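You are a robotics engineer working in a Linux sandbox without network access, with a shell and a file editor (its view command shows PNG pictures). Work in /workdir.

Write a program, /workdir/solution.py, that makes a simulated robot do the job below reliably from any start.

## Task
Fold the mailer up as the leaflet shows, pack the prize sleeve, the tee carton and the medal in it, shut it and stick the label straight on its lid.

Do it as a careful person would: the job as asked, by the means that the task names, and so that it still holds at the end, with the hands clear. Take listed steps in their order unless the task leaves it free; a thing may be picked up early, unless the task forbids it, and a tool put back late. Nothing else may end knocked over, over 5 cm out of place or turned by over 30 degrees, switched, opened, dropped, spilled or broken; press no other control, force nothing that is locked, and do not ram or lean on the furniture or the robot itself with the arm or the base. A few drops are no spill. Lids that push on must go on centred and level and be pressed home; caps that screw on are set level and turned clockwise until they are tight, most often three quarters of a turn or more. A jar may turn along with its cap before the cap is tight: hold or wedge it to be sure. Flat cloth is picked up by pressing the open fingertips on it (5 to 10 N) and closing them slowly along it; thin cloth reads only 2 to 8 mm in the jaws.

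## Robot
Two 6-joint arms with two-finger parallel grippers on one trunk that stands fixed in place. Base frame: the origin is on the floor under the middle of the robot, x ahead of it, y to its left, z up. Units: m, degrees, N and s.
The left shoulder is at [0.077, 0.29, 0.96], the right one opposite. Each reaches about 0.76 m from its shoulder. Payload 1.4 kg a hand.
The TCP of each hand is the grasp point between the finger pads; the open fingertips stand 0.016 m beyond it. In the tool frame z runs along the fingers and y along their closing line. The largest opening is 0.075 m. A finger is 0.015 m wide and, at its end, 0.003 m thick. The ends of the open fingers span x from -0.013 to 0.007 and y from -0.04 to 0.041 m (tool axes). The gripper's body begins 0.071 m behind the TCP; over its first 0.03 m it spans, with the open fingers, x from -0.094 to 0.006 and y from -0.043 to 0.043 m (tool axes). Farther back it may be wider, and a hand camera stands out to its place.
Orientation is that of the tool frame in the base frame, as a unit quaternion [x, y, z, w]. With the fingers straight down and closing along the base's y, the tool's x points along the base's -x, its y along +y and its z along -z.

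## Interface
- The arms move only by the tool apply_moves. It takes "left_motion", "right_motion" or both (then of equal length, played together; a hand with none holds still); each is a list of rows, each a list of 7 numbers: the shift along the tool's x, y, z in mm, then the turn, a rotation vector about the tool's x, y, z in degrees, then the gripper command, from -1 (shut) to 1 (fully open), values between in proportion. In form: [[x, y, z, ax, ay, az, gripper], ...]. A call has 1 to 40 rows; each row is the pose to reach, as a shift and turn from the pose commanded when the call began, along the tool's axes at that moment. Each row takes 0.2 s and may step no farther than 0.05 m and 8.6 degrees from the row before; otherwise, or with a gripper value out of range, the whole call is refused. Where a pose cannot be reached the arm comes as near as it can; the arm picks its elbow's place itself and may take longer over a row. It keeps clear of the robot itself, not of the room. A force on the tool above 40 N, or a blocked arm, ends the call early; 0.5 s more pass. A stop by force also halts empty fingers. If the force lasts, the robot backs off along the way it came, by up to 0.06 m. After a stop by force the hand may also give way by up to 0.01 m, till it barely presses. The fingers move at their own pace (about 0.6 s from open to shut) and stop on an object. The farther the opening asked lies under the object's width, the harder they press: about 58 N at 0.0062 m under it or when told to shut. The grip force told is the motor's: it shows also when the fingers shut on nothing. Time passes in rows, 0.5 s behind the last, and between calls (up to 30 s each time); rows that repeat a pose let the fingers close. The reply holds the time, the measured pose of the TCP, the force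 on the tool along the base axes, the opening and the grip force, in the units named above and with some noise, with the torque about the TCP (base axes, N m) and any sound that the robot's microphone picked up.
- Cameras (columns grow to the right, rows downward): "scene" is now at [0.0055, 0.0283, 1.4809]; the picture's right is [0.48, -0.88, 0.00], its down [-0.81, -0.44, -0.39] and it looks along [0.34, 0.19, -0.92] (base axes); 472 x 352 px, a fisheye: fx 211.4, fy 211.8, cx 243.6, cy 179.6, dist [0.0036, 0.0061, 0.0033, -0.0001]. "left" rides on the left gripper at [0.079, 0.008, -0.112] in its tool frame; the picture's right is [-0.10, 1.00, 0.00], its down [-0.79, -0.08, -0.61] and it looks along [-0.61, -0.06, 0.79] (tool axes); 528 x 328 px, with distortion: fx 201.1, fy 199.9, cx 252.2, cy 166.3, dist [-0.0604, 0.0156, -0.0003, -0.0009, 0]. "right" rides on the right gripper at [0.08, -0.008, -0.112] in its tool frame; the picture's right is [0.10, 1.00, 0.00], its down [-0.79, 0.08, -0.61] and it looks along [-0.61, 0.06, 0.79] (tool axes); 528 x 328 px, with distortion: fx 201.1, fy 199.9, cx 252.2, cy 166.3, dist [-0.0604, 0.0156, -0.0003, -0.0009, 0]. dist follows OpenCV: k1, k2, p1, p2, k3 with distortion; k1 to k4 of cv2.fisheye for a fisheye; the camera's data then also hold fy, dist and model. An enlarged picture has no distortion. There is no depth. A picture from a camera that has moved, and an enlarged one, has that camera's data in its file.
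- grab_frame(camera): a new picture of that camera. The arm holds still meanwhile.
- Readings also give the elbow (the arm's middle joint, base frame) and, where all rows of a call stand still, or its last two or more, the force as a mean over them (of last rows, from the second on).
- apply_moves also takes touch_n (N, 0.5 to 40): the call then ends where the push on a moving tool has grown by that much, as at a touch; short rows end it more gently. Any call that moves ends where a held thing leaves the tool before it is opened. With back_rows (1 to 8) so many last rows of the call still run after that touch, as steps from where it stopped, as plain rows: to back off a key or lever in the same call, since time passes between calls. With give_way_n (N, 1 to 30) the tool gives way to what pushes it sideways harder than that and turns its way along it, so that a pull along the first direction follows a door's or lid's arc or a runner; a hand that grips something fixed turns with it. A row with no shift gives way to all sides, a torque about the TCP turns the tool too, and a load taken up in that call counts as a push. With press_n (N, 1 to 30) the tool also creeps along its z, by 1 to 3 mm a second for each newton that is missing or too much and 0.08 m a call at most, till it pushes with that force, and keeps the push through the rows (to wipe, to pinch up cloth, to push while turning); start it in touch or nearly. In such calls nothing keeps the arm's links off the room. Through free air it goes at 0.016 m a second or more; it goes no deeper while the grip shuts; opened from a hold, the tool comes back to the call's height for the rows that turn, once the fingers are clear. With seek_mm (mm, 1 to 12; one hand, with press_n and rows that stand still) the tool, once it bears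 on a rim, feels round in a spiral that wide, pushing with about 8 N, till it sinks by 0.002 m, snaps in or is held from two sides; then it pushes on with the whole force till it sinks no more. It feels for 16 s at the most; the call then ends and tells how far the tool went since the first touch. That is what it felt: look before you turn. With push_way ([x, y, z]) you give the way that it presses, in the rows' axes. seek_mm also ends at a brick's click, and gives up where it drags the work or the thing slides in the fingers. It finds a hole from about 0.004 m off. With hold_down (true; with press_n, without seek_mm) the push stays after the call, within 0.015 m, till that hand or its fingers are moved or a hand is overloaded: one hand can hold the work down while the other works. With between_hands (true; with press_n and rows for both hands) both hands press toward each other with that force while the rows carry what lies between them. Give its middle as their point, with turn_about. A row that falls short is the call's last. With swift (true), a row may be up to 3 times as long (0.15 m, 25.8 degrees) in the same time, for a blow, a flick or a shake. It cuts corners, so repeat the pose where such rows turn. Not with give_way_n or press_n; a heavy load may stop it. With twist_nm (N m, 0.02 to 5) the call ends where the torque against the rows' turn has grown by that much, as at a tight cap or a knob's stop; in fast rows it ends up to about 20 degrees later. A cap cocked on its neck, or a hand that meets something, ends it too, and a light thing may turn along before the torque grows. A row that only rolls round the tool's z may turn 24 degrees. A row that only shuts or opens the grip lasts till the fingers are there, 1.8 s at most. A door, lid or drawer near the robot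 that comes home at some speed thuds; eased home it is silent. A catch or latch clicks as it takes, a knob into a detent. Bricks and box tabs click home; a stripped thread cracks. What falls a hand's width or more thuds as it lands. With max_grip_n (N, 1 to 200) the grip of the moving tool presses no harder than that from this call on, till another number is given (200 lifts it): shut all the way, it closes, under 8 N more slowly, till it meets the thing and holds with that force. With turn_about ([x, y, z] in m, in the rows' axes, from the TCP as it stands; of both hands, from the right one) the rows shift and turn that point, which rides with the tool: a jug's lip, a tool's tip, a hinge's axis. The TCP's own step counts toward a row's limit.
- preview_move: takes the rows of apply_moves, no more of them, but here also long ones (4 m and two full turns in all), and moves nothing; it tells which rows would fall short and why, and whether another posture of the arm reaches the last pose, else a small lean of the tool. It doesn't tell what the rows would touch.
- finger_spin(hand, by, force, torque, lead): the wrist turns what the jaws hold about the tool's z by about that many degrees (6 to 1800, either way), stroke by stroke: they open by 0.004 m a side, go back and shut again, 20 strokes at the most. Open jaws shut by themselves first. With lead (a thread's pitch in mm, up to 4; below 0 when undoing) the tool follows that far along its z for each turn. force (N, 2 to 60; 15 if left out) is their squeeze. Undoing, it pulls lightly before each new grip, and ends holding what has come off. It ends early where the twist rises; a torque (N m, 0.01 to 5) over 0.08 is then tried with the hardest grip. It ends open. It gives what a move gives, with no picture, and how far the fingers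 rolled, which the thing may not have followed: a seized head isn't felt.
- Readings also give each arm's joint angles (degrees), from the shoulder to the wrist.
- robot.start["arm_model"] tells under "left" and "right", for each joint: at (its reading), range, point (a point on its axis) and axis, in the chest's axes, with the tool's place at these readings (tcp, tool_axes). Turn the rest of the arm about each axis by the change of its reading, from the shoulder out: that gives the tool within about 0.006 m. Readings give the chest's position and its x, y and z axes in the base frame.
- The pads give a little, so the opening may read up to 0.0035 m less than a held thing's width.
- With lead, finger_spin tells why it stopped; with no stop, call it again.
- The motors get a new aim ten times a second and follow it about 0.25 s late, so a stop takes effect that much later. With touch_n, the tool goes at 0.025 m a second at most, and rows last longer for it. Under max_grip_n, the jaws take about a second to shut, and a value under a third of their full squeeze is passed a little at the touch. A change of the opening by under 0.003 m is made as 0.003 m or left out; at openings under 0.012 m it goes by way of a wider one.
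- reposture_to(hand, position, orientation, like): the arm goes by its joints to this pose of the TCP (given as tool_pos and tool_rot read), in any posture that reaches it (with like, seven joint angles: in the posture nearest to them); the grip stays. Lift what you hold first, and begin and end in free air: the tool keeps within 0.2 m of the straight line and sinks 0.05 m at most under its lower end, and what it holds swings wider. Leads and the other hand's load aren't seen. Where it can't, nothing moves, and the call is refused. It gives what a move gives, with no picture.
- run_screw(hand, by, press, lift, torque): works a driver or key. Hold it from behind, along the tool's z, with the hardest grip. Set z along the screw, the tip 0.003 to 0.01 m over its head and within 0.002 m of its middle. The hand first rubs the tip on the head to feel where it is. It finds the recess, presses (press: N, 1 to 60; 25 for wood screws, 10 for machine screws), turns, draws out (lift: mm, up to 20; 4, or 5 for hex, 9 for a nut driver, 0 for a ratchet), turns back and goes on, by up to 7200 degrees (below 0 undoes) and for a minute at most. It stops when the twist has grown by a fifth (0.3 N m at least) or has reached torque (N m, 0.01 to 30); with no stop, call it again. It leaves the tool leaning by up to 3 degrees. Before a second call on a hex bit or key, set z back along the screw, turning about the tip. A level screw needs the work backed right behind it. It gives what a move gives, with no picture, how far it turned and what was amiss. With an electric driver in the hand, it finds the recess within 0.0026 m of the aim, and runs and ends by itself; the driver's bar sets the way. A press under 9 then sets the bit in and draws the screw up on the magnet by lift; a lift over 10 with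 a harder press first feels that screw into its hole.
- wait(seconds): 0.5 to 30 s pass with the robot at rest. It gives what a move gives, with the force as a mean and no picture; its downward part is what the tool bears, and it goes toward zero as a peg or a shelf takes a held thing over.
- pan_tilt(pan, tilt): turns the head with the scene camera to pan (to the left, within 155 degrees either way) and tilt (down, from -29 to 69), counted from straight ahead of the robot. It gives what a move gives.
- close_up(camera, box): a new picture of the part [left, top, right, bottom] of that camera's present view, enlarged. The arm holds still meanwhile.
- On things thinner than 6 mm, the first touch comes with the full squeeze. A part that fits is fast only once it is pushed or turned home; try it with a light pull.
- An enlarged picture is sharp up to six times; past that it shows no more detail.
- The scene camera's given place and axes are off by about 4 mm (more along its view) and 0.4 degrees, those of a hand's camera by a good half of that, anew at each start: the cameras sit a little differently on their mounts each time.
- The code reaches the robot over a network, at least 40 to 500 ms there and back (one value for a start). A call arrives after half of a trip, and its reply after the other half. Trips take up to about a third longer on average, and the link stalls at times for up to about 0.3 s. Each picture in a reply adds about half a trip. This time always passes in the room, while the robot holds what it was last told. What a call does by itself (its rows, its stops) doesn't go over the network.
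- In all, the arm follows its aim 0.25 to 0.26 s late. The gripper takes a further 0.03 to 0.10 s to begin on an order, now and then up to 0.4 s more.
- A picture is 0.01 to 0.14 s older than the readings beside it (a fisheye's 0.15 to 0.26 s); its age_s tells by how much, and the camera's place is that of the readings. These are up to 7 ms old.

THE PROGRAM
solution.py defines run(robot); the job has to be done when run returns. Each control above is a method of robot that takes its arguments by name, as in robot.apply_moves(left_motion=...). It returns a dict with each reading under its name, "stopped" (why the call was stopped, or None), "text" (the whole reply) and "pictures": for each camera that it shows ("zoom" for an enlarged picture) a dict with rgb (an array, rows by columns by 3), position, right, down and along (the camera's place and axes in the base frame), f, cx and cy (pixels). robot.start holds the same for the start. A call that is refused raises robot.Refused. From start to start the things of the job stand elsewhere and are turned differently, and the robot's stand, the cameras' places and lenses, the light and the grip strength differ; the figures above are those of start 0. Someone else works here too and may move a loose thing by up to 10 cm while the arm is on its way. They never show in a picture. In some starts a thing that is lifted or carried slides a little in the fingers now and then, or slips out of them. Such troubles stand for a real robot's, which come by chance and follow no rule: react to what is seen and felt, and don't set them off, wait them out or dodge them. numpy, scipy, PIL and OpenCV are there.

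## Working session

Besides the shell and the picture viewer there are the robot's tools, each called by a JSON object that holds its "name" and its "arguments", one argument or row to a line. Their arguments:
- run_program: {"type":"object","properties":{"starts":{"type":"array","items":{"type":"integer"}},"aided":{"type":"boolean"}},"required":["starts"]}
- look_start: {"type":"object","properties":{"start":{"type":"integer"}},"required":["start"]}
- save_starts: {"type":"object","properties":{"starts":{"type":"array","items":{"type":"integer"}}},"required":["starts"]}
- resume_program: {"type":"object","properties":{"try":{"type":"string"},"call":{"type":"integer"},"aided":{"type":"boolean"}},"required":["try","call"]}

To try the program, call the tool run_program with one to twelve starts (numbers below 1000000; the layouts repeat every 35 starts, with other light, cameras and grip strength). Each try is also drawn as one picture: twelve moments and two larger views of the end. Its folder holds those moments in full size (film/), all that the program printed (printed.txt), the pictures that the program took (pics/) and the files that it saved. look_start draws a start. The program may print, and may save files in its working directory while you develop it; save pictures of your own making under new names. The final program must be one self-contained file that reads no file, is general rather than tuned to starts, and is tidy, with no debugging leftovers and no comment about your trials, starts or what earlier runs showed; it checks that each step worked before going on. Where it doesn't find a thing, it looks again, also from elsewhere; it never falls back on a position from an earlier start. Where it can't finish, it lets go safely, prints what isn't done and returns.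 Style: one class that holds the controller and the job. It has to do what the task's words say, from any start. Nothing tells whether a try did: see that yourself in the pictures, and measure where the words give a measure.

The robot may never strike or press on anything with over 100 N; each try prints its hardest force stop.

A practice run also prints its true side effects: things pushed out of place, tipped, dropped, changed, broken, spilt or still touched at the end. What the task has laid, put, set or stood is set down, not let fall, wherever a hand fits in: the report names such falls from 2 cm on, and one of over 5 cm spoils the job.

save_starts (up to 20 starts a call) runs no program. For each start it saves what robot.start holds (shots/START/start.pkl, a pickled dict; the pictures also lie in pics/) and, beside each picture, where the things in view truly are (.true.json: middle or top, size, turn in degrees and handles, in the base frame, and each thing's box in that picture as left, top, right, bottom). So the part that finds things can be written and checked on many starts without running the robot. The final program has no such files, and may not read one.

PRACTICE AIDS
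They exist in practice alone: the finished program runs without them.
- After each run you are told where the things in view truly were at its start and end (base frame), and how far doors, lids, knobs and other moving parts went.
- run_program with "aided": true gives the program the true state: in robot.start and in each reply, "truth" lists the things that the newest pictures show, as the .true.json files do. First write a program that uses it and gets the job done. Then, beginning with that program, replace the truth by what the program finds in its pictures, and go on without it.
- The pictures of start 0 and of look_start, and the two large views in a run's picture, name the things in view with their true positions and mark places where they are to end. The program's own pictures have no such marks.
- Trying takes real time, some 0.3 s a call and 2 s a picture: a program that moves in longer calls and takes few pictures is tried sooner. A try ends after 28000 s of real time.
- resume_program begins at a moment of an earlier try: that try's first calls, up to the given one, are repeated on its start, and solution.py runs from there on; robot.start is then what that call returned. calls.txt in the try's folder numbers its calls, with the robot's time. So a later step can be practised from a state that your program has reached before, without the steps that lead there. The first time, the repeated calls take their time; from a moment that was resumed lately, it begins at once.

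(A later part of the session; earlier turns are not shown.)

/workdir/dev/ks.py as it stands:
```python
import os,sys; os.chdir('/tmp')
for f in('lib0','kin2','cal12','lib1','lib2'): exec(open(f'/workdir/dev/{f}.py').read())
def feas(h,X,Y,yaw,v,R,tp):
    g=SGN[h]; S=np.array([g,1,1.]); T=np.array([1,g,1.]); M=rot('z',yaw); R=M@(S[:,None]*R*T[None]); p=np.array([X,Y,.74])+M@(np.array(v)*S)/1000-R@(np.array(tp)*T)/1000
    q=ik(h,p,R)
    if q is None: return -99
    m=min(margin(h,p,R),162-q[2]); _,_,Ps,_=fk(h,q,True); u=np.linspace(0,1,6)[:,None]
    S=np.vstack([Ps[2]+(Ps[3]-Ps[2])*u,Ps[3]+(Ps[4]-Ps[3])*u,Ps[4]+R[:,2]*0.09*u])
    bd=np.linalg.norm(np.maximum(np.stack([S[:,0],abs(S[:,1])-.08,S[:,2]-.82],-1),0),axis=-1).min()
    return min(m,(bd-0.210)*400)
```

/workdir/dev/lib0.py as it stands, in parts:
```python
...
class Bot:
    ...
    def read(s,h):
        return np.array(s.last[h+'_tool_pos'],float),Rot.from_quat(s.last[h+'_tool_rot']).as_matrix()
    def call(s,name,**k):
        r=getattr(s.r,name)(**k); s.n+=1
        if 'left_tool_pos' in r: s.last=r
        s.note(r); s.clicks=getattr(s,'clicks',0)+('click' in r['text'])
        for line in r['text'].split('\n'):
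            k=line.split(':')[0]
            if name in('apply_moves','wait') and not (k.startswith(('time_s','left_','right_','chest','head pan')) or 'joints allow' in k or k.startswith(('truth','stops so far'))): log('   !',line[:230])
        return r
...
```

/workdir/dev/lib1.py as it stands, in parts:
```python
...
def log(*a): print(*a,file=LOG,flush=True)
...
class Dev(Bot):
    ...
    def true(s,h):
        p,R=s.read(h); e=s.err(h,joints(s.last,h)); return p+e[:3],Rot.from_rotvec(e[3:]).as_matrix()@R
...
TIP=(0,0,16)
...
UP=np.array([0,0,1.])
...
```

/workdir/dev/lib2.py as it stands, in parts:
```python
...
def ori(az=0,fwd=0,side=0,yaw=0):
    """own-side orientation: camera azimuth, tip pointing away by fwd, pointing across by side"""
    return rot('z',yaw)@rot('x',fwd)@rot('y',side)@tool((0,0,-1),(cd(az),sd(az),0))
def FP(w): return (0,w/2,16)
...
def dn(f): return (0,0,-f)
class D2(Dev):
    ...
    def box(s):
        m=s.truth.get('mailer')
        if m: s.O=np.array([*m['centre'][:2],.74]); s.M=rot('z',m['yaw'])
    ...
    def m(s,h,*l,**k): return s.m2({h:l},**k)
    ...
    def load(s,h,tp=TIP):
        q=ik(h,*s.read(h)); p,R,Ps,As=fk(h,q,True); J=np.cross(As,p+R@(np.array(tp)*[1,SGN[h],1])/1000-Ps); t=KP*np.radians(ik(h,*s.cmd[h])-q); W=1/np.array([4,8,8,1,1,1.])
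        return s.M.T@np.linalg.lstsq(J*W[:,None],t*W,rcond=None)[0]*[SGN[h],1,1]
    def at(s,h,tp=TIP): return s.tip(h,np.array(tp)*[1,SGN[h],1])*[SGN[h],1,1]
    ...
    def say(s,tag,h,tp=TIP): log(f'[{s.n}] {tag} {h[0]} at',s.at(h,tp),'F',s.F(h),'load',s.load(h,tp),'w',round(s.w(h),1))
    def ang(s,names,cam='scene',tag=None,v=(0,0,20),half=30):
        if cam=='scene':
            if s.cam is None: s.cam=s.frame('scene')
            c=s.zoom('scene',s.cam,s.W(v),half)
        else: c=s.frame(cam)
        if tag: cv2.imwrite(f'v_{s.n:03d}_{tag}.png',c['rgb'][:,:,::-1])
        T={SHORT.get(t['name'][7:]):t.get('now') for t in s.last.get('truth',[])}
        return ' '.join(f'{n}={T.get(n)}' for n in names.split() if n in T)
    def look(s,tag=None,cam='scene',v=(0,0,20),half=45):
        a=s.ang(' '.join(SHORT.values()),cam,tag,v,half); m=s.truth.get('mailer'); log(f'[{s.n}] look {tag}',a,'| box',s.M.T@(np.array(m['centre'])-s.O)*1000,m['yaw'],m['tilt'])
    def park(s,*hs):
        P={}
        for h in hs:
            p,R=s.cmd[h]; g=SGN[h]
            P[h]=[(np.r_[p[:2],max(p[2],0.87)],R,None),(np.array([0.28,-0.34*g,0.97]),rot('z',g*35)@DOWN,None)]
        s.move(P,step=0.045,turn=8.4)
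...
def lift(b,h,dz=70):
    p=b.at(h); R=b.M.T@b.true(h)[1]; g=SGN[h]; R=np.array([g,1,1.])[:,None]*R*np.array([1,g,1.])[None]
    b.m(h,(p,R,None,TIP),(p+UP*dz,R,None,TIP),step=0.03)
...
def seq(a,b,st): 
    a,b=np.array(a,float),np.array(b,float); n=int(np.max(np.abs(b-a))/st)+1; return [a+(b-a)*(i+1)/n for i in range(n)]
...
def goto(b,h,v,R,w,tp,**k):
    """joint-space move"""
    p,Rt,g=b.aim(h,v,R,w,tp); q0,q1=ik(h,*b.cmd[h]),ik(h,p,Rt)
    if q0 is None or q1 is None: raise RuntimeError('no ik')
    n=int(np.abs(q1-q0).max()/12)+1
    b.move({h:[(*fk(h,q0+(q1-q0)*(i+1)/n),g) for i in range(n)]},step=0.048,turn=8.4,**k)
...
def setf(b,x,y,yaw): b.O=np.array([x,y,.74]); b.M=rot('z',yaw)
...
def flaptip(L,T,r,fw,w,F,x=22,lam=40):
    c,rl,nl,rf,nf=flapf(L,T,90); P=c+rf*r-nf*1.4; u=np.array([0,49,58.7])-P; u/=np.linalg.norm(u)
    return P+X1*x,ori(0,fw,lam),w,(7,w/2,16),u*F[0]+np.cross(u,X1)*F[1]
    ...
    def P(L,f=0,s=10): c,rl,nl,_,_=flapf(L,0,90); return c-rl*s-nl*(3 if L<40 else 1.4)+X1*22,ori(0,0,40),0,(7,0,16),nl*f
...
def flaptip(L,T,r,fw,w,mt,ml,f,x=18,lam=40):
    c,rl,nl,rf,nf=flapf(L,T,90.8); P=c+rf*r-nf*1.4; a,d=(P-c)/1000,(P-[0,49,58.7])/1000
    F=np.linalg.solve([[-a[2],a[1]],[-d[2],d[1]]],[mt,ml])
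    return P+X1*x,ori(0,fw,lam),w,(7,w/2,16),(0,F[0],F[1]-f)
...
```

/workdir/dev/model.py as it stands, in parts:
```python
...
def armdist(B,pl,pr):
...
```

{"name": "resume_program", "arguments": {
  "try": "062_start12",
  "call": 435,
  "aided": true
}}

```text
start 12: the program ran to its end; ended at 846 s after 27 calls; force stops 0; side effects: none; picture: runs/066_start12/film.png
truly, at the start (base frame, m): mailer middle [0.384, 0.056, 0.741], turned -91.0 degrees; prize sleeve middle [0.609, 0.286, 0.761], turned -170.0 degrees; mailer inside top [0.388, 0.056, 0.743], turned -91.0 degrees; tee carton middle [0.455, 0.383, 0.749], turned 111.0 degrees; medal middle [0.355, -0.209, 0.749], turned -172.0 degrees; label middle [0.602, -0.17, 0.804], turned -97.0 degrees; mailer right front ear middle [0.307, -0.044, 0.741], turned to -0.0 degrees (shut 90.0, open 0.0); mailer right outer wall middle [0.383, -0.056, 0.741], turned to -0.0 degrees (shut 90.0, open 0.0); mailer right wall top middle [0.383, -0.088, 0.741], turned to -0.0 degrees (shut 90.0, open 0.0); mailer front wall middle [0.307, 0.057, 0.741], turned to 0.0 degrees (shut 90.0, open 0.0); mailer right inner wall middle [0.382, -0.119, 0.741], turned to -0.0 degrees (shut 90.0, open 0.0); mailer right back ear middle [0.459, -0.046, 0.741], turned to 0.0 degrees (shut 90.0, open 0.0); mailer left front ear middle [0.309, 0.158, 0.741], turned to -0.0 degrees (shut 90.0, open 0.0); mailer back wall middle [0.462, 0.055, 0.741], turned to -0.0 degrees (shut 90.0, open 0.0); mailer left outer wall middle [0.385, 0.168, 0.741], turned to -0.0 degrees (shut 90.0, open 0.0); mailer right lid wing middle [0.537, -0.038, 0.741], turned to 0.0 degrees (shut 90.0, open 0.0)
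truly, at the end (base frame, m): mailer middle [0.427, 0.061, 0.741], turned -91.0 degrees; tee carton middle [0.445, 0.408, 0.749], turned 117.0 degrees; label middle [0.602, -0.17, 0.804], turned -97.0 degrees; mailer left lid wing middle [0.425, 0.134, 0.809], turned to 88.0 degrees (shut 90.0, open 0.0); mailer left wall top middle [0.427, 0.141, 0.799], turned to 82.8 degrees (shut 90.0, open 0.0); mailer left outer wall middle [0.428, 0.145, 0.77], turned to 89.6 degrees (shut 90.0, open 0.0); mailer left inner wall middle [0.427, 0.138, 0.772], turned to 96.4 degrees (shut 90.0, open 0.0); mailer tuck flap middle [0.377, 0.062, 0.84], turned to 69.7 degrees (shut 90.0, open 0.0); mailer lid middle [0.436, 0.061, 0.826], turned to 53.1 degrees (shut 90.0, open 0.0); mailer front wall middle [0.378, 0.062, 0.77], turned to 90.9 degrees (shut 90.0, open 0.0); mailer right wall top middle [0.426, -0.019, 0.799], turned to 83.9 degrees (shut 90.0, open 0.0); mailer right lid wing middle [0.423, -0.012, 0.809], turned to 88.0 degrees (shut 90.0, open 0.0); mailer back wall middle [0.475, 0.061, 0.77], turned to 91.3 degrees (shut 90.0, open 0.0); mailer right front ear middle [0.399, -0.019, 0.768], turned to 89.4 degrees (shut 90.0, open 0.0); mailer right outer wall middle [0.426, -0.022, 0.77], turned to 89.5 degrees (shut 90.0, open 0.0); mailer right inner wall middle [0.426, -0.015, 0.772], turned to 95.3 degrees (shut 90.0, open 0.0)
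truly, parts that move: mailer right front ear turns from 90 (shut) to 0 (open) degrees: -0 at the start, -0 to 89.4 on the way, 89.4 at the end; mailer right outer wall turns from 90 (shut) to 0 (open) degrees: -0 at the start, -0 to 89.5 on the way, 89.5 at the end; mailer right wall top turns from 90 (shut) to 0 (open) degrees: -0 at the start, -0 to 83.9 on the way, 83.9 at the end; mailer front wall turns from 90 (shut) to 0 (open) degrees: 0 at the start, 0 to 91.3 on the way, 90.9 at the end; mailer right inner wall turns from 90 (shut) to 0 (open) degrees: -0 at the start, -0 to 95.3 on the way, 95.3 at the end; mailer right back ear turns from 90 (shut) to 0 (open) degrees: 0 at the start, 0 to 0 on the way, 0 at the end; mailer left front ear turns from 90 (shut) to 0 (open) degrees: -0 at the start, -0 to 89.4 on the way, 89.4 at the end; mailer back wall turns from 90 (shut) to 0 (open) degrees: -0 at the start, -0 to 91.4 on the way, 91.3 at the end
```

```bash
cd /workdir; dev/lg 4 400 | sed -E 's/ (F|Lo|Lt|Li|Lfe|Lbe|Ro|Rt|Ri|Rfe|Rbe)=[0-9.]+//g' | cut -c1-200
```

```text
08:28:57
[2] look None Lw=78.8 Rw=79.4 | box [0. 0. 1.] -88.0 0
[5] flap r at [ 27.2  54.4 183.3] F [-0.2 -1.8  0.6] load [-0.7  0.3 -1.2] w 1.9
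[6] flap r at [ 26.4  35.7 150.5] F [ 0.7 -0.4  3.2] load [-0.8  1.5 -2.7] w 1.9
[9] look frest B=89.6 T=52.2 Lw=78.8 Rw=79.4 | box [-1.8  7.1  1. ] -88.0 0
   ! stopped in row 24 (right hand): the held thing left the tool; the commanded pose is now the measured one
[14] c r at [ 20.    7.  121.3] F [ 0.8 -0.6  5. ] load [-1.   0.2 -6.5] w 19.3
   want [ 18.    2.8 113.8] [ 0.   0.5 -4.8]
[15] look sq B=91.3 L=12.8 T=141.9 Lw=78.8 Rw=79.4 | box [-0.1 -2.   1. ] -88.0 0
[16] c r at [ 18.1 -21.8  67.7] F [-0.7  0.7  4.6] load [-0.3  0.4 -5.3] w 19.6
   want [ 18.  -22.3  65.9] 4.5
[17] look in B=91.4 L=61.1 T=153.2 Lw=88.2 Rw=88.2 | box [ 0.9 -3.   1. ] -88.0 0
[18.1 -6.6 80.6]
[18] rel r at [20.6 -2.  81. ] F [-0.1  0.3  1.3] load [ 0.1 -1.3 -2.2] w 64.3
[19] look rel B=91.3 L=57.6 T=87.2 Lw=88.1 Rw=88.1 | box [ 1.8 -6.1  1. ] -89.0 0
[20] down r at [20.4 -9.5 62.4] F [ 1.3 -0.3  5.7] load [-0.5 -0.5 -5.3] w 64.2
[21] look down B=91.4 L=81.0 T=71.8 Lw=88.7 Rw=88.7 | box [ 1.8 -7.1  1. ] -89.0 0
[22] press r at [ 22.2 -12.1  57.5] F [ 0.1  0.7 10.6] load [ -0.1  -0.6 -11.3] w 64.2
[25] look off B=91.3 L=53.1 T=69.7 Lw=88.0 Rw=88.0 | box [  3.6 -10.1   1. ] -91.0 0
[27] look end L=53.1 T=69.7 Lw=88.0 Rw=88.0 | box [  3.6 -10.1   1. ] -91.0 0
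08:32:23 205.8832550048828 55.799999999999955
```

View /workdir/t.png

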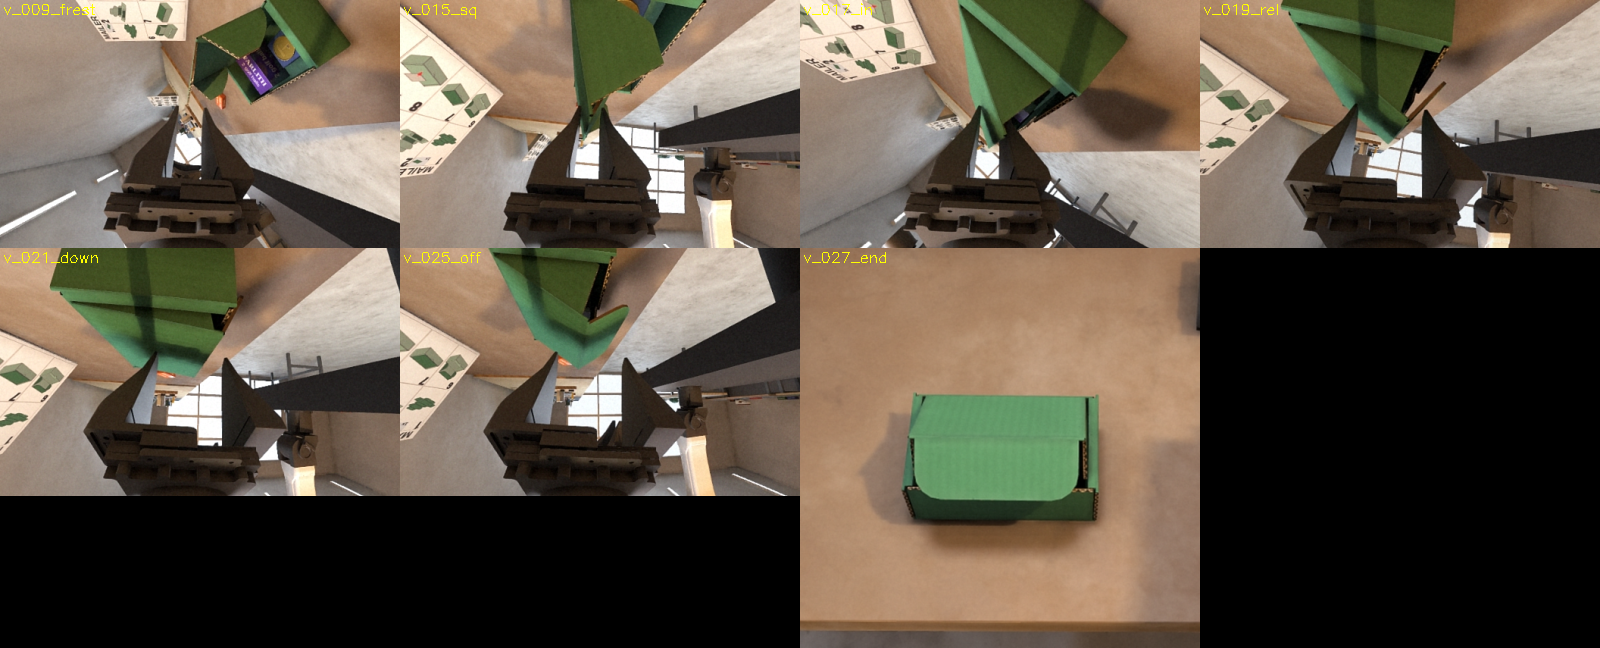

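```bash
cd /workdir; cat >> dev/lib2.py <<'E'
def close(b,h):
    k=flaptip(0,50,33,15,56,0,0,0); goto(b,h,k[0]+[70,-10,35],*k[1:4]); b.m(h,(k[0]+[30,5,28],*k[1:4]),(k[0]+[0,4,10],*k[1:4]),hold=1); b.m(h,k,hold=1,step=0.006,max_grip_n=20)
    K=[(0,50,33,15,56,0,0,0),(14,62,33,8,52,.06,.11,0),(17,88,32,0,48,.11,.15,0),(17,97,32,0,35,.12,.15,0),(21,125,32,0,25,.1,.2,0),(33,135,33,10,23,.06,.25,0),(52,135,34,26,25,0,0,4.5),(72,128,36,42,32,0,0,5.5)]
    b.m(h,*[flaptip(*k) for k0,k1 in zip(K,K[1:]) for k in seq(k0,k1,4)],hold=2); k=flaptip(*K[-1]); b.say('c',h,k[3]); log('   want',k[0],np.array(k[4]))
    b.look('in',h); P=b.at(h,(7,-16,16)); log(P)
    def rear(P,fw,w,f): return P,ori(0,fw,40),w,(7,-w/2,16),dn(f)
    K=[(42,32,5),(10,40,4),(0,64,4)]
    b.m(h,*[rear(P,*k) for k0,k1 in zip(K,K[1:]) for k in seq(k0,k1,6)],hold=2); b.say('rel',h,(7,-32,16)); b.look('rel',h)
    for a in(2,5,8,11,14):
        b.m(h,rear(P+UP*a,0,64,1),hold=3); b.say('up',h,(7,-32,16)); b.look(None,h)
        b.m(h,rear(P-UP*14,0,64,3),hold=2,step=0.005); b.say('dn',h,(7,-32,16)); b.look(None,h)
        if b.at(h,(7,-32,16))[2]<P[2]-7: break
    Q=np.array([18,P[1]-6,57]); b.m(h,rear(Q,-3,64,12),hold=3,step=0.005); b.say('press',h,(7,-32,16)); b.look('press',h); b.call('wait',seconds=5); k=rear(Q,-3,64,0); b.m(h,k,(k[0]+[20,0,70],*k[1:4])); b.look('off',h); b.park(h)
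E
dev/mk e45; python3 dev/dry.py 12 .44 .06 -89;  grep -E 'NO IK|LIMIT|want' /tmp/log.txt | head -20
```

```text
calls 27 time 48
   want [ 18.  -30.4  52.4] [ 0.   0.  -5.5]
```

{"name": "resume_program", "arguments": {
  "try": "062_start12",
  "call": 435,
  "aided": true
}}

```text
start 12: the program ran to its end; ended at 847 s after 27 calls; force stops 0; side effects: none; picture: runs/067_start12/film.png
truly, at the start (base frame, m): mailer middle [0.384, 0.056, 0.741], turned -91.0 degrees; prize sleeve middle [0.609, 0.286, 0.761], turned -170.0 degrees; mailer inside top [0.388, 0.056, 0.743], turned -91.0 degrees; tee carton middle [0.455, 0.383, 0.749], turned 111.0 degrees; medal middle [0.355, -0.209, 0.749], turned -172.0 degrees; label middle [0.602, -0.17, 0.804], turned -97.0 degrees; mailer right front ear middle [0.307, -0.044, 0.741], turned to -0.0 degrees (shut 90.0, open 0.0); mailer right outer wall middle [0.383, -0.056, 0.741], turned to -0.0 degrees (shut 90.0, open 0.0); mailer right wall top middle [0.383, -0.088, 0.741], turned to -0.0 degrees (shut 90.0, open 0.0); mailer front wall middle [0.307, 0.057, 0.741], turned to 0.0 degrees (shut 90.0, open 0.0); mailer right inner wall middle [0.382, -0.119, 0.741], turned to -0.0 degrees (shut 90.0, open 0.0); mailer right back ear middle [0.459, -0.046, 0.741], turned to 0.0 degrees (shut 90.0, open 0.0); mailer left front ear middle [0.309, 0.158, 0.741], turned to -0.0 degrees (shut 90.0, open 0.0); mailer back wall middle [0.462, 0.055, 0.741], turned to -0.0 degrees (shut 90.0, open 0.0); mailer left outer wall middle [0.385, 0.168, 0.741], turned to -0.0 degrees (shut 90.0, open 0.0); mailer right lid wing middle [0.537, -0.038, 0.741], turned to 0.0 degrees (shut 90.0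, open 0.0)
truly, at the end (base frame, m): mailer middle [0.439, 0.064, 0.741], turned -89.0 degrees; tee carton middle [0.445, 0.408, 0.749], turned 117.0 degrees; label middle [0.602, -0.17, 0.804], turned -97.0 degrees; mailer left wall top middle [0.438, 0.144, 0.799], turned to 82.8 degrees (shut 90.0, open 0.0); mailer left front ear middle [0.409, 0.143, 0.769], turned to 89.4 degrees (shut 90.0, open 0.0); mailer left outer wall middle [0.438, 0.147, 0.77], turned to 89.5 degrees (shut 90.0, open 0.0); mailer left inner wall middle [0.438, 0.14, 0.772], turned to 96.4 degrees (shut 90.0, open 0.0); mailer left lid wing middle [0.439, 0.136, 0.776], turned to 88.9 degrees (shut 90.0, open 0.0); mailer front wall middle [0.39, 0.063, 0.77], turned to 89.1 degrees (shut 90.0, open 0.0); mailer tuck flap middle [0.393, 0.063, 0.769], turned to 88.1 degrees (shut 90.0, open 0.0); mailer lid middle [0.44, 0.064, 0.796], turned to 91.4 degrees (shut 90.0, open 0.0); mailer right wall top middle [0.441, -0.017, 0.799], turned to 84.0 degrees (shut 90.0, open 0.0); mailer back wall middle [0.488, 0.065, 0.77], turned to 91.3 degrees (shut 90.0, open 0.0); mailer right front ear middle [0.413, -0.017, 0.769], turned to 89.4 degrees (shut 90.0, open 0.0); mailer right outer wall middle [0.441, -0.02, 0.77], turned to 89.5 degrees (shut 90.0, open 0.0); mailer right inner wall middle [0.441, -0.013, 0.772], turned to 95.3 degrees (shut 90.0, open 0.0)
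truly, parts that move: mailer right front ear turns from 90 (shut) to 0 (open) degrees: -0 at the start, -0 to 89.4 on the way, 89.4 at the end; mailer right outer wall turns from 90 (shut) to 0 (open) degrees: -0 at the start, -0 to 89.5 on the way, 89.5 at the end; mailer right wall top turns from 90 (shut) to 0 (open) degrees: -0 at the start, -0 to 84 on the way, 84 at the end; mailer front wall turns from 90 (shut) to 0 (open) degrees: 0 at the start, 0 to 89.5 on the way, 89.1 at the end; mailer right inner wall turns from 90 (shut) to 0 (open) degrees: -0 at the start, -0 to 95.3 on the way, 95.3 at the end; mailer right back ear turns from 90 (shut) to 0 (open) degrees: 0 at the start, 0 to 0 on the way, 0 at the end; mailer left front ear turns from 90 (shut) to 0 (open) degrees: -0 at the start, -0 to 89.4 on the way, 89.4 at the end; mailer back wall turns from 90 (shut) to 0 (open) degrees: -0 at the start, -0 to 91.3 on the way, 91.3 at the end
```

```bash
cd /workdir; dev/lg 4 400 | sed -E 's/ (F|Lo|Lt|Li|Lfe|Lbe|Ro|Rt|Ri|Rfe|Rbe)=[0-9.]+//g' | cut -c1-200
```

```text
08:34:01
[2] look None Lw=78.8 Rw=79.4 | box [0. 0. 1.] -88.0 0
[5] flap r at [ 27.2  54.4 179.6] F [-0.6 -0.6  0.9] load [-0.3  0.  -0.5] w 1.9
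[6] flap r at [ 26.3  35.2 150.8] F [ 1.3 -0.5  2.9] load [-0.8  1.7 -2.6] w 1.9
[9] look frest B=89.9 T=50.6 Lw=78.8 Rw=79.4 | box [-1.6 12.1  1. ] -88.0 0
[13] c r at [ 18.3 -31.   55.5] F [ 0.9 -0.9  8.3] load [-1.9  2.6 -7.8] w 30.7
   want [ 18.  -30.4  52.4] [ 0.   0.  -5.5]
[14] look in B=91.3 L=66.7 T=131.8 Lw=88.3 Rw=88.3 | box [0. 0. 1.] -88.0 0
[18.4 -7.  76.7]
[15] rel r at [23.1 -1.9 74.1] F [0.  0.1 2.3] load [ 0.2 -1.5 -2.6] w 63.9
[16] look rel B=91.3 L=67.8 T=104.4 Lw=88.4 Rw=88.4 | box [-0. -1.  1.] -88.0 0
[17] up r at [22.3 -1.8 75.5] F [ 0.1 -0.8 -0.7] load [ 0.4 -1.6  0.6] w 63.8
[18] look None B=91.3 L=67.6 T=104.5 Lw=88.4 Rw=88.4 | box [ 1. -1.  1.] -88.0 0
[19] dn r at [22.1 -4.6 67.2] F [-0.7  0.1  3.5] load [-1.3  0.3 -5. ] w 63.8
[20] look None B=91.3 L=76.1 T=100.7 Lw=88.6 Rw=88.6 | box [ 1. -1.  1.] -88.0 0
[21] press r at [25.  -9.6 52. ] F [-0.2  1.5  9.9] load [  0.   -1.3 -10.6] w 63.8
[22] look press B=91.3 L=91.5 T=88.1 Lw=88.9 Rw=88.9 | box [ 0.9 -3.   1. ] -89.0 0
[25] look off B=91.3 L=91.4 T=88.1 Rw=88.9 | box [ 0.9 -3.   1. ] -89.0 0
[27] look end B=91.3 L=91.4 T=88.1 Lw=88.9 | box [ 0.9 -3.   1. ] -89.0 0
08:37:45 224.76072096824646 57.0
```

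View /workdir/t.png

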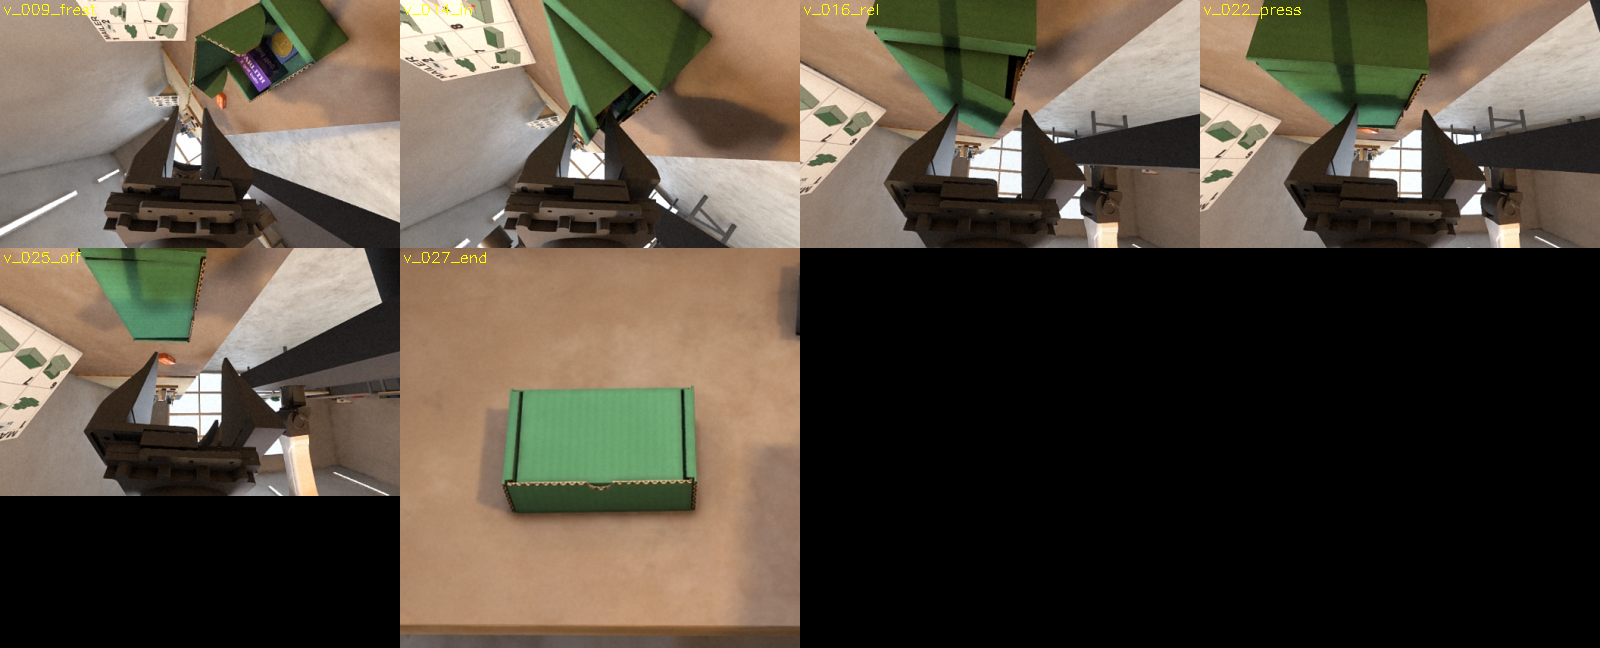

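```bash
cd /workdir; cat > /tmp/q.py <<'E'
exec(open('/workdir/dev/model.py').read())
import json,glob
LAY={}
for s in range(35):
    T={}
    for f in glob.glob(f'/workdir/shots/{s}/pics/*.true.json'):
        for t in json.load(open(f))['things']: T[t['name']]=t
    LAY[s]=T
print(LAY[12]['label'])
C=[(t,p) for t in(10,25,40) for p in(-20,0,20,40)]
print('      ',' '.join(f'{t}/{p}'.rjust(6) for t,p in C))
for s,T in LAY.items():
    if 'label' not in T: print(s,'none'); continue
    l=T['label']; print(f"{s:2d} {l['centre'][0]:.2f} {l['centre'][1]:5.2f} {l['yaw']:5.0f}",' '.join(f"{feas('right',*l['centre'][:2],l['yaw'],(0,-24,64),ori(0,90-t,p),TIP):4.0f}" for t,p in C), '| m',np.round(T['mailer']['centre'][:2],2).tolist(),T['mailer']['yaw'])
for X in(.40,.44,.48):
  for yaw in(-90,-70,-50): print(X,yaw,' '.join(f"{feas('right',X,.06,yaw,(20,-24,72),ori(0,90-t,p),TIP):4.0f}" for t,p in C))
E
python3 /tmp/q.py; ls runs/004_start1 runs/005_start12 | head -40
```

```text
{'name': 'label', 'centre': [0.602, -0.17, 0.804], 'size': [0.056, 0.072, 0.0], 'yaw': -97.0, 'tilt': 0, 'foot_top_z': [0.804, 0.805], 'box': [7, 231, 44, 245]}
       10/-20   10/0  10/20  10/40 25/-20   25/0  25/20  25/40 40/-20   40/0  40/20  40/40
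 0 0.64 -0.27   -62    7   11   16  -18   19   14    3  -31   15    9   -4  -30 | m [0.49, -0.03] 128.0
 1 0.60 -0.37  -115   27    9   -1   -4   36   40   27   22   44   49   39   37 | m [0.47, -0.14] -121.0
 2 0.51 -0.27  -113   16    0  -19  -29   26   24   12   -1   38   32   17   11 | m [0.34, -0.04] -121.0
 3 0.40 -0.31   -83  -49  -68  -56   -9   -9  -29  -13  -21   -3  -10   -6  -19 | m [0.35, -0.04] -68.0
 4 0.57 -0.19  -121    8   24   12   -4   22   33   41   18   22   46   47   33 | m [0.46, 0.08] -84.0
 5 0.52 -0.36   -74  -21  -17    3  -46    8   12   -1  -44   17    9   -6  -37 | m [0.44, -0.03] -118.0
 6 0.59 -0.27   -62   -6   -1   15  -29   20   14    1  -37   16    9   -5  -34 | m [0.34, -0.06] -104.0
 7 0.59 -0.31   -78   -2   -4    4   11   25   22   15   -4   26   20   10   -9 | m [0.38, -0.1] -99.0
 8 0.54 -0.25   -61  -16  -13    5  -33   12   15    1  -39   18   10   -5  -34 | m [0.37, 0.0] -124.0
 9 0.58 -0.17   -71    4   -3   -0   13   32   27   22   12   33   27   20    7 | m [0.4, 0.16] -106.0
10 0.61 -0.30   -64   -1    4   14  -35   19   13   -1  -40   14    7   -7  -36 | m [0.49, 0.07] 135.0
11 0.50 -0.23   -88   -1  -18  -26  -20   26   13    8   12   33   20   15   18 | m [0.44, -0.03] 75.0
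12 0.60 -0.17   -97   28   15    3   -1   34   45   30   24   42   51   44   40 | m [0.38, 0.06] -91.0
13 0.57 -0.27   -65  -10   -7    8  -18   18   16    4  -31   19   12   -2  -29 | m [0.34, -0.02] -122.0
14 0.57 -0.22   -88   10   -3   -8   -4   41   28   22   26   47   36   31   25 | m [0.39, -0.0] -107.0
15 0.53 -0.26   -80  -10  -19  -16    1   21   13   14    8   27   20   19    3 | m [0.39, -0.04] -105.0
16 0.57 -0.29   -92    6   -6   -9   -2   37   25   22   22   43   33   29   20 | m [0.37, -0.08] -77.0
17 0.51 -0.14   -90   20   -2  -15  -20   32   26   15    8   41   34   22   20 | m [0.47, 0.06] 16.0
18 0.54 -0.14  -121    0   17   14   -5   19   28   41   18   14   42   46   29 | m [0.38, 0.04] -82.0
19 0.60 -0.08  -112   -2   25   23    8  -99   34   50   29  -99   46   63   49 | m [0.33, 0.19] -114.0
20 0.38 -0.26   -89  -24  -61  -79  -60    0  -18  -45  -14    6   -9  -15   -8 | m [0.31, -0.0] -60.0
21 0.64 -0.35   -92   14    7    8   17   33   29   24   17   35   29   23   13 | m [0.46, -0.06] -129.0
22 0.60 -0.04   -97   17   34   17    8   26   45   43   30  -99   54   54   50 | m [0.38, 0.13] -83.0
23 0.65 -0.23  -118   16   35   18    8   25   43   44   29  -99   53   55   51 | m [0.42, 0.09] -104.0
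24 0.52 -0.16  -105   13   13   -7  -18   24   38   22    7   36   45   28   19 | m [0.38, 0.16] -79.0
25 0.47 -0.23  -119    8   15  -15  -35   21   29   11   -8   35   35   16    4 | m [0.32, 0.04] -108.0
26 0.59 -0.07   -79   27   13    6    7   42   38   33   31   48   43   37   32 | m [0.49, 0.1] 55.0
27 0.55 -0.20   -61   -9  -10    2    0   19   19   10  -17   23   16    4  -19 | m [0.39, 0.02] -72.0
28 0.57 -0.14  -104   16   21    3   -6   25   43   31   17   37   53   41   32 | m [0.45, 0.03] -75.0
29 0.57 -0.30   -88    1   -8   -8    3   31   22   22   16   38   31   24   12 | m [0.36, -0.07] -121.0
30 0.52 -0.26  -101   11   -9  -22  -23   34   19   10    7   43   26   17   16 | m [0.27, 0.04] -91.0
31 0.46 -0.35  -119   18  -14  -35  -43   27   12    0  -12   38   18    6    2 | m [0.35, -0.11] -91.0
32 0.57 -0.18   -78    5   -5   -6    2   35   25   25   20   40   33   26   17 | m [0.45, 0.11] -113.0
33 0.41 -0.26   -67  -53  -60  -35  -57  -18  -19   -5  -46   -4   -7   -2  -36 | m [0.39, 0.06] -110.0
34 0.57 -0.24   -69   -6   -9    0    9   22   22   14   -7   26   19    9  -12 | m [0.46, 0.01] -56.0
0.4 -90    7  -10  -16  -13   16    5    0   -1   28   20   19   16
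0.4 -70   -9  -14   -9  -16    5    3    4   11   18   21   25   21
0.4 -50  -11   -8  -12   -5    2    6   18   23   17   26   26   21
0.44 -90    8    2   -3   -7   22   19   12   11   35   35   32   28
0.44 -70    3   -1   -4   -9   19   14   16   17   33   35   33   29
0.44 -50    2   -3   -5    3   14   19   25   20   31   34   27   17
0.48 -90   11   15   10   -1   23   31   24   21   29   48   44   36
0.48 -70   17   12    1   -2   31   27   29   24   43   47   41   38
0.48 -50   11    3    3   12   26   30   25   18   37   31   24   14
runs/004_start1:
calls.txt
film.png
printed.txt
solution.py

runs/005_start12:
calls.txt
film.png
printed.txt
solution.py
```

```bash
cd /workdir; cat > dev/e46.py <<'E'
def lab(b,tag,cam,v=(0,0,64),half=22):
    b.ang('',cam,tag,v,half)
    for t in b.last['truth']:
        if 'label' in t['name']: log(f'[{b.n}] {tag}',t['name'],b.M.T@(np.array(t['centre'])-b.O)*1000,{k:v for k,v in t.items() if k not in('name','centre','box')})
def run(robot):
    b=D2(robot); b.dz={'left':0,'right':0}; o,h='left','right'; b.look(); b.box(); O,M=b.O,b.M
    setf(b,.602,-.17,-97); R=ori(0,60,0)
    goto(b,h,(0,-40,130),ori(-90,25,0),60,TIP,hold=2); lab(b,'top',h)
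    goto(b,h,(0,-75,85),R,30,TIP); b.m(h,((0,-55,68),R,30,TIP),hold=2); lab(b,'pre',h)
    b.m(h,((0,-18,68),R,30,TIP),hold=2,step=0.01); b.say('in',h); lab(b,'in',h)
    b.m(h,((0,-23,65),R,0,TIP),hold=4,max_grip_n=200); b.say('grip',h); lab(b,'grip',h)
    b.m(h,((0,-21,85),R,0,TIP),hold=2,step=0.005); b.say('peel',h); lab(b,'peel',h)
    b.m(h,((0,-15,105),R,0,TIP),((0,-15,135),R,0,TIP),hold=2,step=0.006); b.say('peel',h); lab(b,'peel2',h); lab(b,'sc','scene',(0,0,90))
    b.O,b.M=O,M; goto(b,h,(20,-16,125),R,0,TIP,hold=2); lab(b,'over',h)
    b.m(h,((20,-16,92),R,0,TIP),((20,-21,78),R,0,TIP),((20,-23,67),R,0,TIP),hold=2,step=0.005); b.say('laid',h); lab(b,'laid',h); lab(b,'sc','scene',half=30)
    Ro=ori(0,0,40); goto(b,o,(10,22,110),Ro,0,TIP); b.m(o,((-15,22,68),Ro,0,(7,0,16)),hold=1); b.m(o,((-15,22,56),Ro,0,(7,0,16)),((-15,22,56),Ro,0,(7,0,16),dn(7)),hold=2,step=0.006); b.say('press',o); lab(b,'press',h)
    b.m(h,((20,-23,67),R,16,FP(16)),hold=3); lab(b,'open',h); b.m(h,((20,-50,70),R,16,FP(16)),((20,-85,85),R,16,FP(16)),hold=2,step=0.006); b.say('out',h); lab(b,'out',h)
    b.park(h); lift(b,o); b.park(o); lab(b,'sc','scene',half=30)
E
dev/mk e46; python3 dev/dry.py 12 .44 .06 -89;  grep -E 'NO IK|LIMIT|want' /tmp/log.txt | head -20; tail -2 runs/067_start12/calls.txt
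cat > /tmp/q.py <<'E'
exec(open('/workdir/dev/model.py').read())
print(ori(0,60,0))
for ln in(30,40,50): print(armdist((.44,.06,-89),((-15,22,56),ori(0,0,ln),0,(7,0,16)),((20,-23,67),ori(0,60,0),16,TIP)))
E
python3 /tmp/q.py
```

```text
calls 33 time 49
461 846.6 s apply_moves
462 846.8 s close_up
[[ 1.   0.   0. ]
 [ 0.  -0.5  0.9]
 [ 0.  -0.9 -0.5]]
30.050396176785707
30.213134777126378
30.489264213849175
```

{"name": "resume_program", "arguments": {
  "try": "067_start12",
  "call": 462,
  "aided": true
}}

```text
start 12: the program ran to its end; ended at 894 s after 33 calls; force stops 0; side effects: none; picture: runs/068_start12/film.png
truly, at the start (base frame, m): mailer middle [0.384, 0.056, 0.741], turned -91.0 degrees; prize sleeve middle [0.609, 0.286, 0.761], turned -170.0 degrees; mailer inside top [0.388, 0.056, 0.743], turned -91.0 degrees; tee carton middle [0.455, 0.383, 0.749], turned 111.0 degrees; medal middle [0.355, -0.209, 0.749], turned -172.0 degrees; label middle [0.602, -0.17, 0.804], turned -97.0 degrees; mailer right front ear middle [0.307, -0.044, 0.741], turned to -0.0 degrees (shut 90.0, open 0.0); mailer right outer wall middle [0.383, -0.056, 0.741], turned to -0.0 degrees (shut 90.0, open 0.0); mailer right wall top middle [0.383, -0.088, 0.741], turned to -0.0 degrees (shut 90.0, open 0.0); mailer front wall middle [0.307, 0.057, 0.741], turned to 0.0 degrees (shut 90.0, open 0.0); mailer right inner wall middle [0.382, -0.119, 0.741], turned to -0.0 degrees (shut 90.0, open 0.0); mailer right back ear middle [0.459, -0.046, 0.741], turned to 0.0 degrees (shut 90.0, open 0.0); mailer left front ear middle [0.309, 0.158, 0.741], turned to -0.0 degrees (shut 90.0, open 0.0); mailer back wall middle [0.462, 0.055, 0.741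], turned to -0.0 degrees (shut 90.0, open 0.0); mailer left outer wall middle [0.385, 0.168, 0.741], turned to -0.0 degrees (shut 90.0, open 0.0); mailer right lid wing middle [0.537, -0.038, 0.741], turned to 0.0 degrees (shut 90.0, open 0.0)
truly, at the end (base frame, m): mailer middle [0.438, 0.063, 0.741], turned -89.0 degrees; tee carton middle [0.445, 0.408, 0.749], turned 117.0 degrees; label middle [0.441, 0.04, 0.798], turned -88.0 degrees; mailer left wall top middle [0.436, 0.143, 0.799], turned to 82.8 degrees (shut 90.0, open 0.0); mailer left front ear middle [0.408, 0.143, 0.769], turned to 89.4 degrees (shut 90.0, open 0.0); mailer left outer wall middle [0.436, 0.147, 0.77], turned to 89.5 degrees (shut 90.0, open 0.0); mailer left inner wall middle [0.437, 0.14, 0.772], turned to 96.4 degrees (shut 90.0, open 0.0); mailer left lid wing middle [0.438, 0.136, 0.776], turned to 88.9 degrees (shut 90.0, open 0.0); mailer front wall middle [0.389, 0.062, 0.77], turned to 89.1 degrees (shut 90.0, open 0.0); mailer tuck flap middle [0.392, 0.062, 0.769], turned to 88.1 degrees (shut 90.0, open 0.0); mailer lid middle [0.439, 0.063, 0.796], turned to 91.5 degrees (shut 90.0, open 0.0); mailer back wall middle [0.487, 0.064, 0.77], turned to 91.3 degrees (shut 90.0, open 0.0); mailer right wall top middle [0.44, -0.017, 0.799], turned to 84.0 degrees (shut 90.0, open 0.0); mailer right front ear middle [0.412, -0.018, 0.769], turned to 89.4 degrees (shut 90.0, open 0.0); mailer right outer wall middle [0.44, -0.02, 0.77], turned to 89.5 degrees (shut 90.0, open 0.0); mailer right inner wall middle [0.44, -0.013, 0.772], turned to 95.3 degrees (shut 90.0, open 0.0)
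truly, parts that move: mailer right front ear turns from 90 (shut) to 0 (open) degrees: -0 at the start, -0 to 89.4 on the way, 89.4 at the end; mailer right outer wall turns from 90 (shut) to 0 (open) degrees: -0 at the start, -0 to 89.5 on the way, 89.5 at the end; mailer right wall top turns from 90 (shut) to 0 (open) degrees: -0 at the start, -0 to 84 on the way, 84 at the end; mailer front wall turns from 90 (shut) to 0 (open) degrees: 0 at the start, 0 to 89.5 on the way, 89.1 at the end; mailer right inner wall turns from 90 (shut) to 0 (open) degrees: -0 at the start, -0 to 95.3 on the way, 95.3 at the end; mailer right back ear turns from 90 (shut) to 0 (open) degrees: 0 at the start, 0 to 0 on the way, 0 at the end; mailer left front ear turns from 90 (shut) to 0 (open) degrees: -0 at the start, -0 to 89.4 on the way, 89.4 at the end; mailer back wall turns from 90 (shut) to 0 (open) degrees: -0 at the start, -0 to 91.3 on the way, 91.3 at the end
```

```bash
cd /workdir; dev/lg 4 480 | sed -E 's/ (F|Lo|Lt|Li|Lfe|Lbe|Ro|Rt|Ri|Rfe|Rbe)=[0-9.]+//g' | cut -c1-200
```

```text
[2] look None B=91.3 L=91.4 T=88.1 Lw=88.9 | box [0. 0. 1.] -89.0 0
[4] top label [ 0.  0. 64.] {'size': [0.056, 0.072, 0.0], 'yaw': -97.0, 'tilt': 0, 'foot_top_z': [0.804, 0.805]}
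[4] top label block [ 0.7 27.3 32. ] {'size': [0.084, 0.08, 0.064], 'yaw': -97.0, 'tilt': 0, 'foot_top_z': [0.74, 0.804]}
[7] pre label [ 0.  0. 64.] {'size': [0.056, 0.072, 0.0], 'yaw': -97.0, 'tilt': 0, 'foot_top_z': [0.804, 0.805]}
[7] pre label block [ 0.7 27.3 32. ] {'size': [0.084, 0.08, 0.064], 'yaw': -97.0, 'tilt': 0, 'foot_top_z': [0.74, 0.804]}
[8] in r at [  0.1 -21.4  71.9] F [ 2.2 -2.4  0.5] load [ 0.3  1.3 -1.1] w 31.0
[9] in label [ 0.  0. 64.] {'size': [0.056, 0.072, 0.0], 'yaw': -97.0, 'tilt': 0, 'foot_top_z': [0.802, 0.805]}
[9] in label block [ 0.7 27.3 32. ] {'size': [0.084, 0.08, 0.064], 'yaw': -97.0, 'tilt': 0, 'foot_top_z': [0.74, 0.804]}
[10] grip r at [  1.5 -24.9  72.2] F [ 1.  -0.6  0.4] load [-0.1  2.3 -1.9] w 0.3
[11] grip label [ 1.7  2.2 70. ] {'size': [0.056, 0.072, 0.0], 'yaw': -97.0, 'tilt': 1, 'foot_top_z': [0.804, 0.817]}
[11] grip label block [ 0.7 27.3 32. ] {'size': [0.084, 0.08, 0.064], 'yaw': -97.0, 'tilt': 0, 'foot_top_z': [0.74, 0.804]}
[12] peel r at [  0.8 -21.9  86.3] F [ 0.1 -1.5 -1. ] load [ 0.1  0.3 -0.8] w 0.3
[13] peel label [ 0.5  4.1 77. ] {'size': [0.056, 0.072, 0.0], 'yaw': -96.0, 'tilt': 20, 'foot_top_z': [0.804, 0.83]}
[13] peel label block [ 0.7 27.3 32. ] {'size': [0.084, 0.08, 0.064], 'yaw': -97.0, 'tilt': 0, 'foot_top_z': [0.74, 0.804]}
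[14] peel r at [ -0.2 -15.6 135.6] F [-0.2  0.6 -1.3] load [ 0.2 -0.1 -0.5] w 0.3
[15] peel2 label [ -1.1   8.9 120. ] {'size': [0.056, 0.072, 0.0], 'yaw': -96.0, 'tilt': 33, 'foot_top_z': [0.841, 0.88]}
[15] peel2 label block [ 0.7 27.3 32. ] {'size': [0.084, 0.08, 0.064], 'yaw': -97.0, 'tilt': 0, 'foot_top_z': [0.74, 0.804]}
[16] sc label [ -1.1   8.9 120. ] {'size': [0.056, 0.072, 0.0], 'yaw': -96.0, 'tilt': 33, 'foot_top_z': [0.841, 0.88]}
[16] sc label block [ 0.7 27.3 32. ] {'size': [0.084, 0.08, 0.064], 'yaw': -97.0, 'tilt': 0, 'foot_top_z': [0.74, 0.804]}
[18] over label [ 22.1   5.6 113. ] {'size': [0.056, 0.072, 0.0], 'yaw': -88.0, 'tilt': 33, 'foot_top_z': [0.833, 0.872]}
[18] over label block [241.3 185.8  32. ] {'size': [0.084, 0.08, 0.064], 'yaw': -97.0, 'tilt': 0, 'foot_top_z': [0.74, 0.804]}
[19] laid r at [ 20.5 -22.   73.1] F [-0.3 -0.7  0.3] load [ 0.4 -0.6 -0.7] w 0.1
[20] laid label [24.1  4.6 68. ] {'size': [0.056, 0.072, 0.0], 'yaw': -88.0, 'tilt': 9, 'foot_top_z': [0.8, 0.816]}
[20] laid label block [241.3 185.8  32. ] {'size': [0.084, 0.08, 0.064], 'yaw': -97.0, 'tilt': 0, 'foot_top_z': [0.74, 0.804]}
[21] sc label [24.1  4.6 68. ] {'size': [0.056, 0.072, 0.0], 'yaw': -88.0, 'tilt': 9, 'foot_top_z': [0.8, 0.816]}
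[21] sc label block [241.3 185.8  32. ] {'size': [0.084, 0.08, 0.064], 'yaw': -97.0, 'tilt': 0, 'foot_top_z': [0.74, 0.804]}
[24] press l at [-15.2  21.7  57.8] F [-0.1  0.6  6.5] load [-0.9 -0.1 -7. ] w 0.0
[25] press label [24.1  4.6 67. ] {'size': [0.056, 0.072, 0.0], 'yaw': -88.0, 'tilt': 14, 'foot_top_z': [0.798, 0.817]}
[27] open label [24.   2.6 64. ] {'size': [0.056, 0.072, 0.0], 'yaw': -88.0, 'tilt': 2, 'foot_top_z': [0.798, 0.809]}
[28] out r at [ 20.6 -81.   92. ] F [-1.8  1.8 -1.2] load [ 0.8 -0.9 -0.5] w 16.2
[29] out label [24.   1.6 59. ] {'size': [0.056, 0.072, 0.0], 'yaw': -88.0, 'tilt': 2, 'foot_top_z': [0.798, 0.8]}
[29] out label block [241.3 185.8  32. ] {'size': [0.084, 0.08, 0.064], 'yaw': -97.0, 'tilt': 0, 'foot_top_z': [0.74, 0.804]}
[33] sc label [24.   1.6 58. ] {'size': [0.056, 0.072, 0.0], 'yaw': -88.0, 'tilt': 3, 'foot_top_z': [0.796, 0.8]}
```

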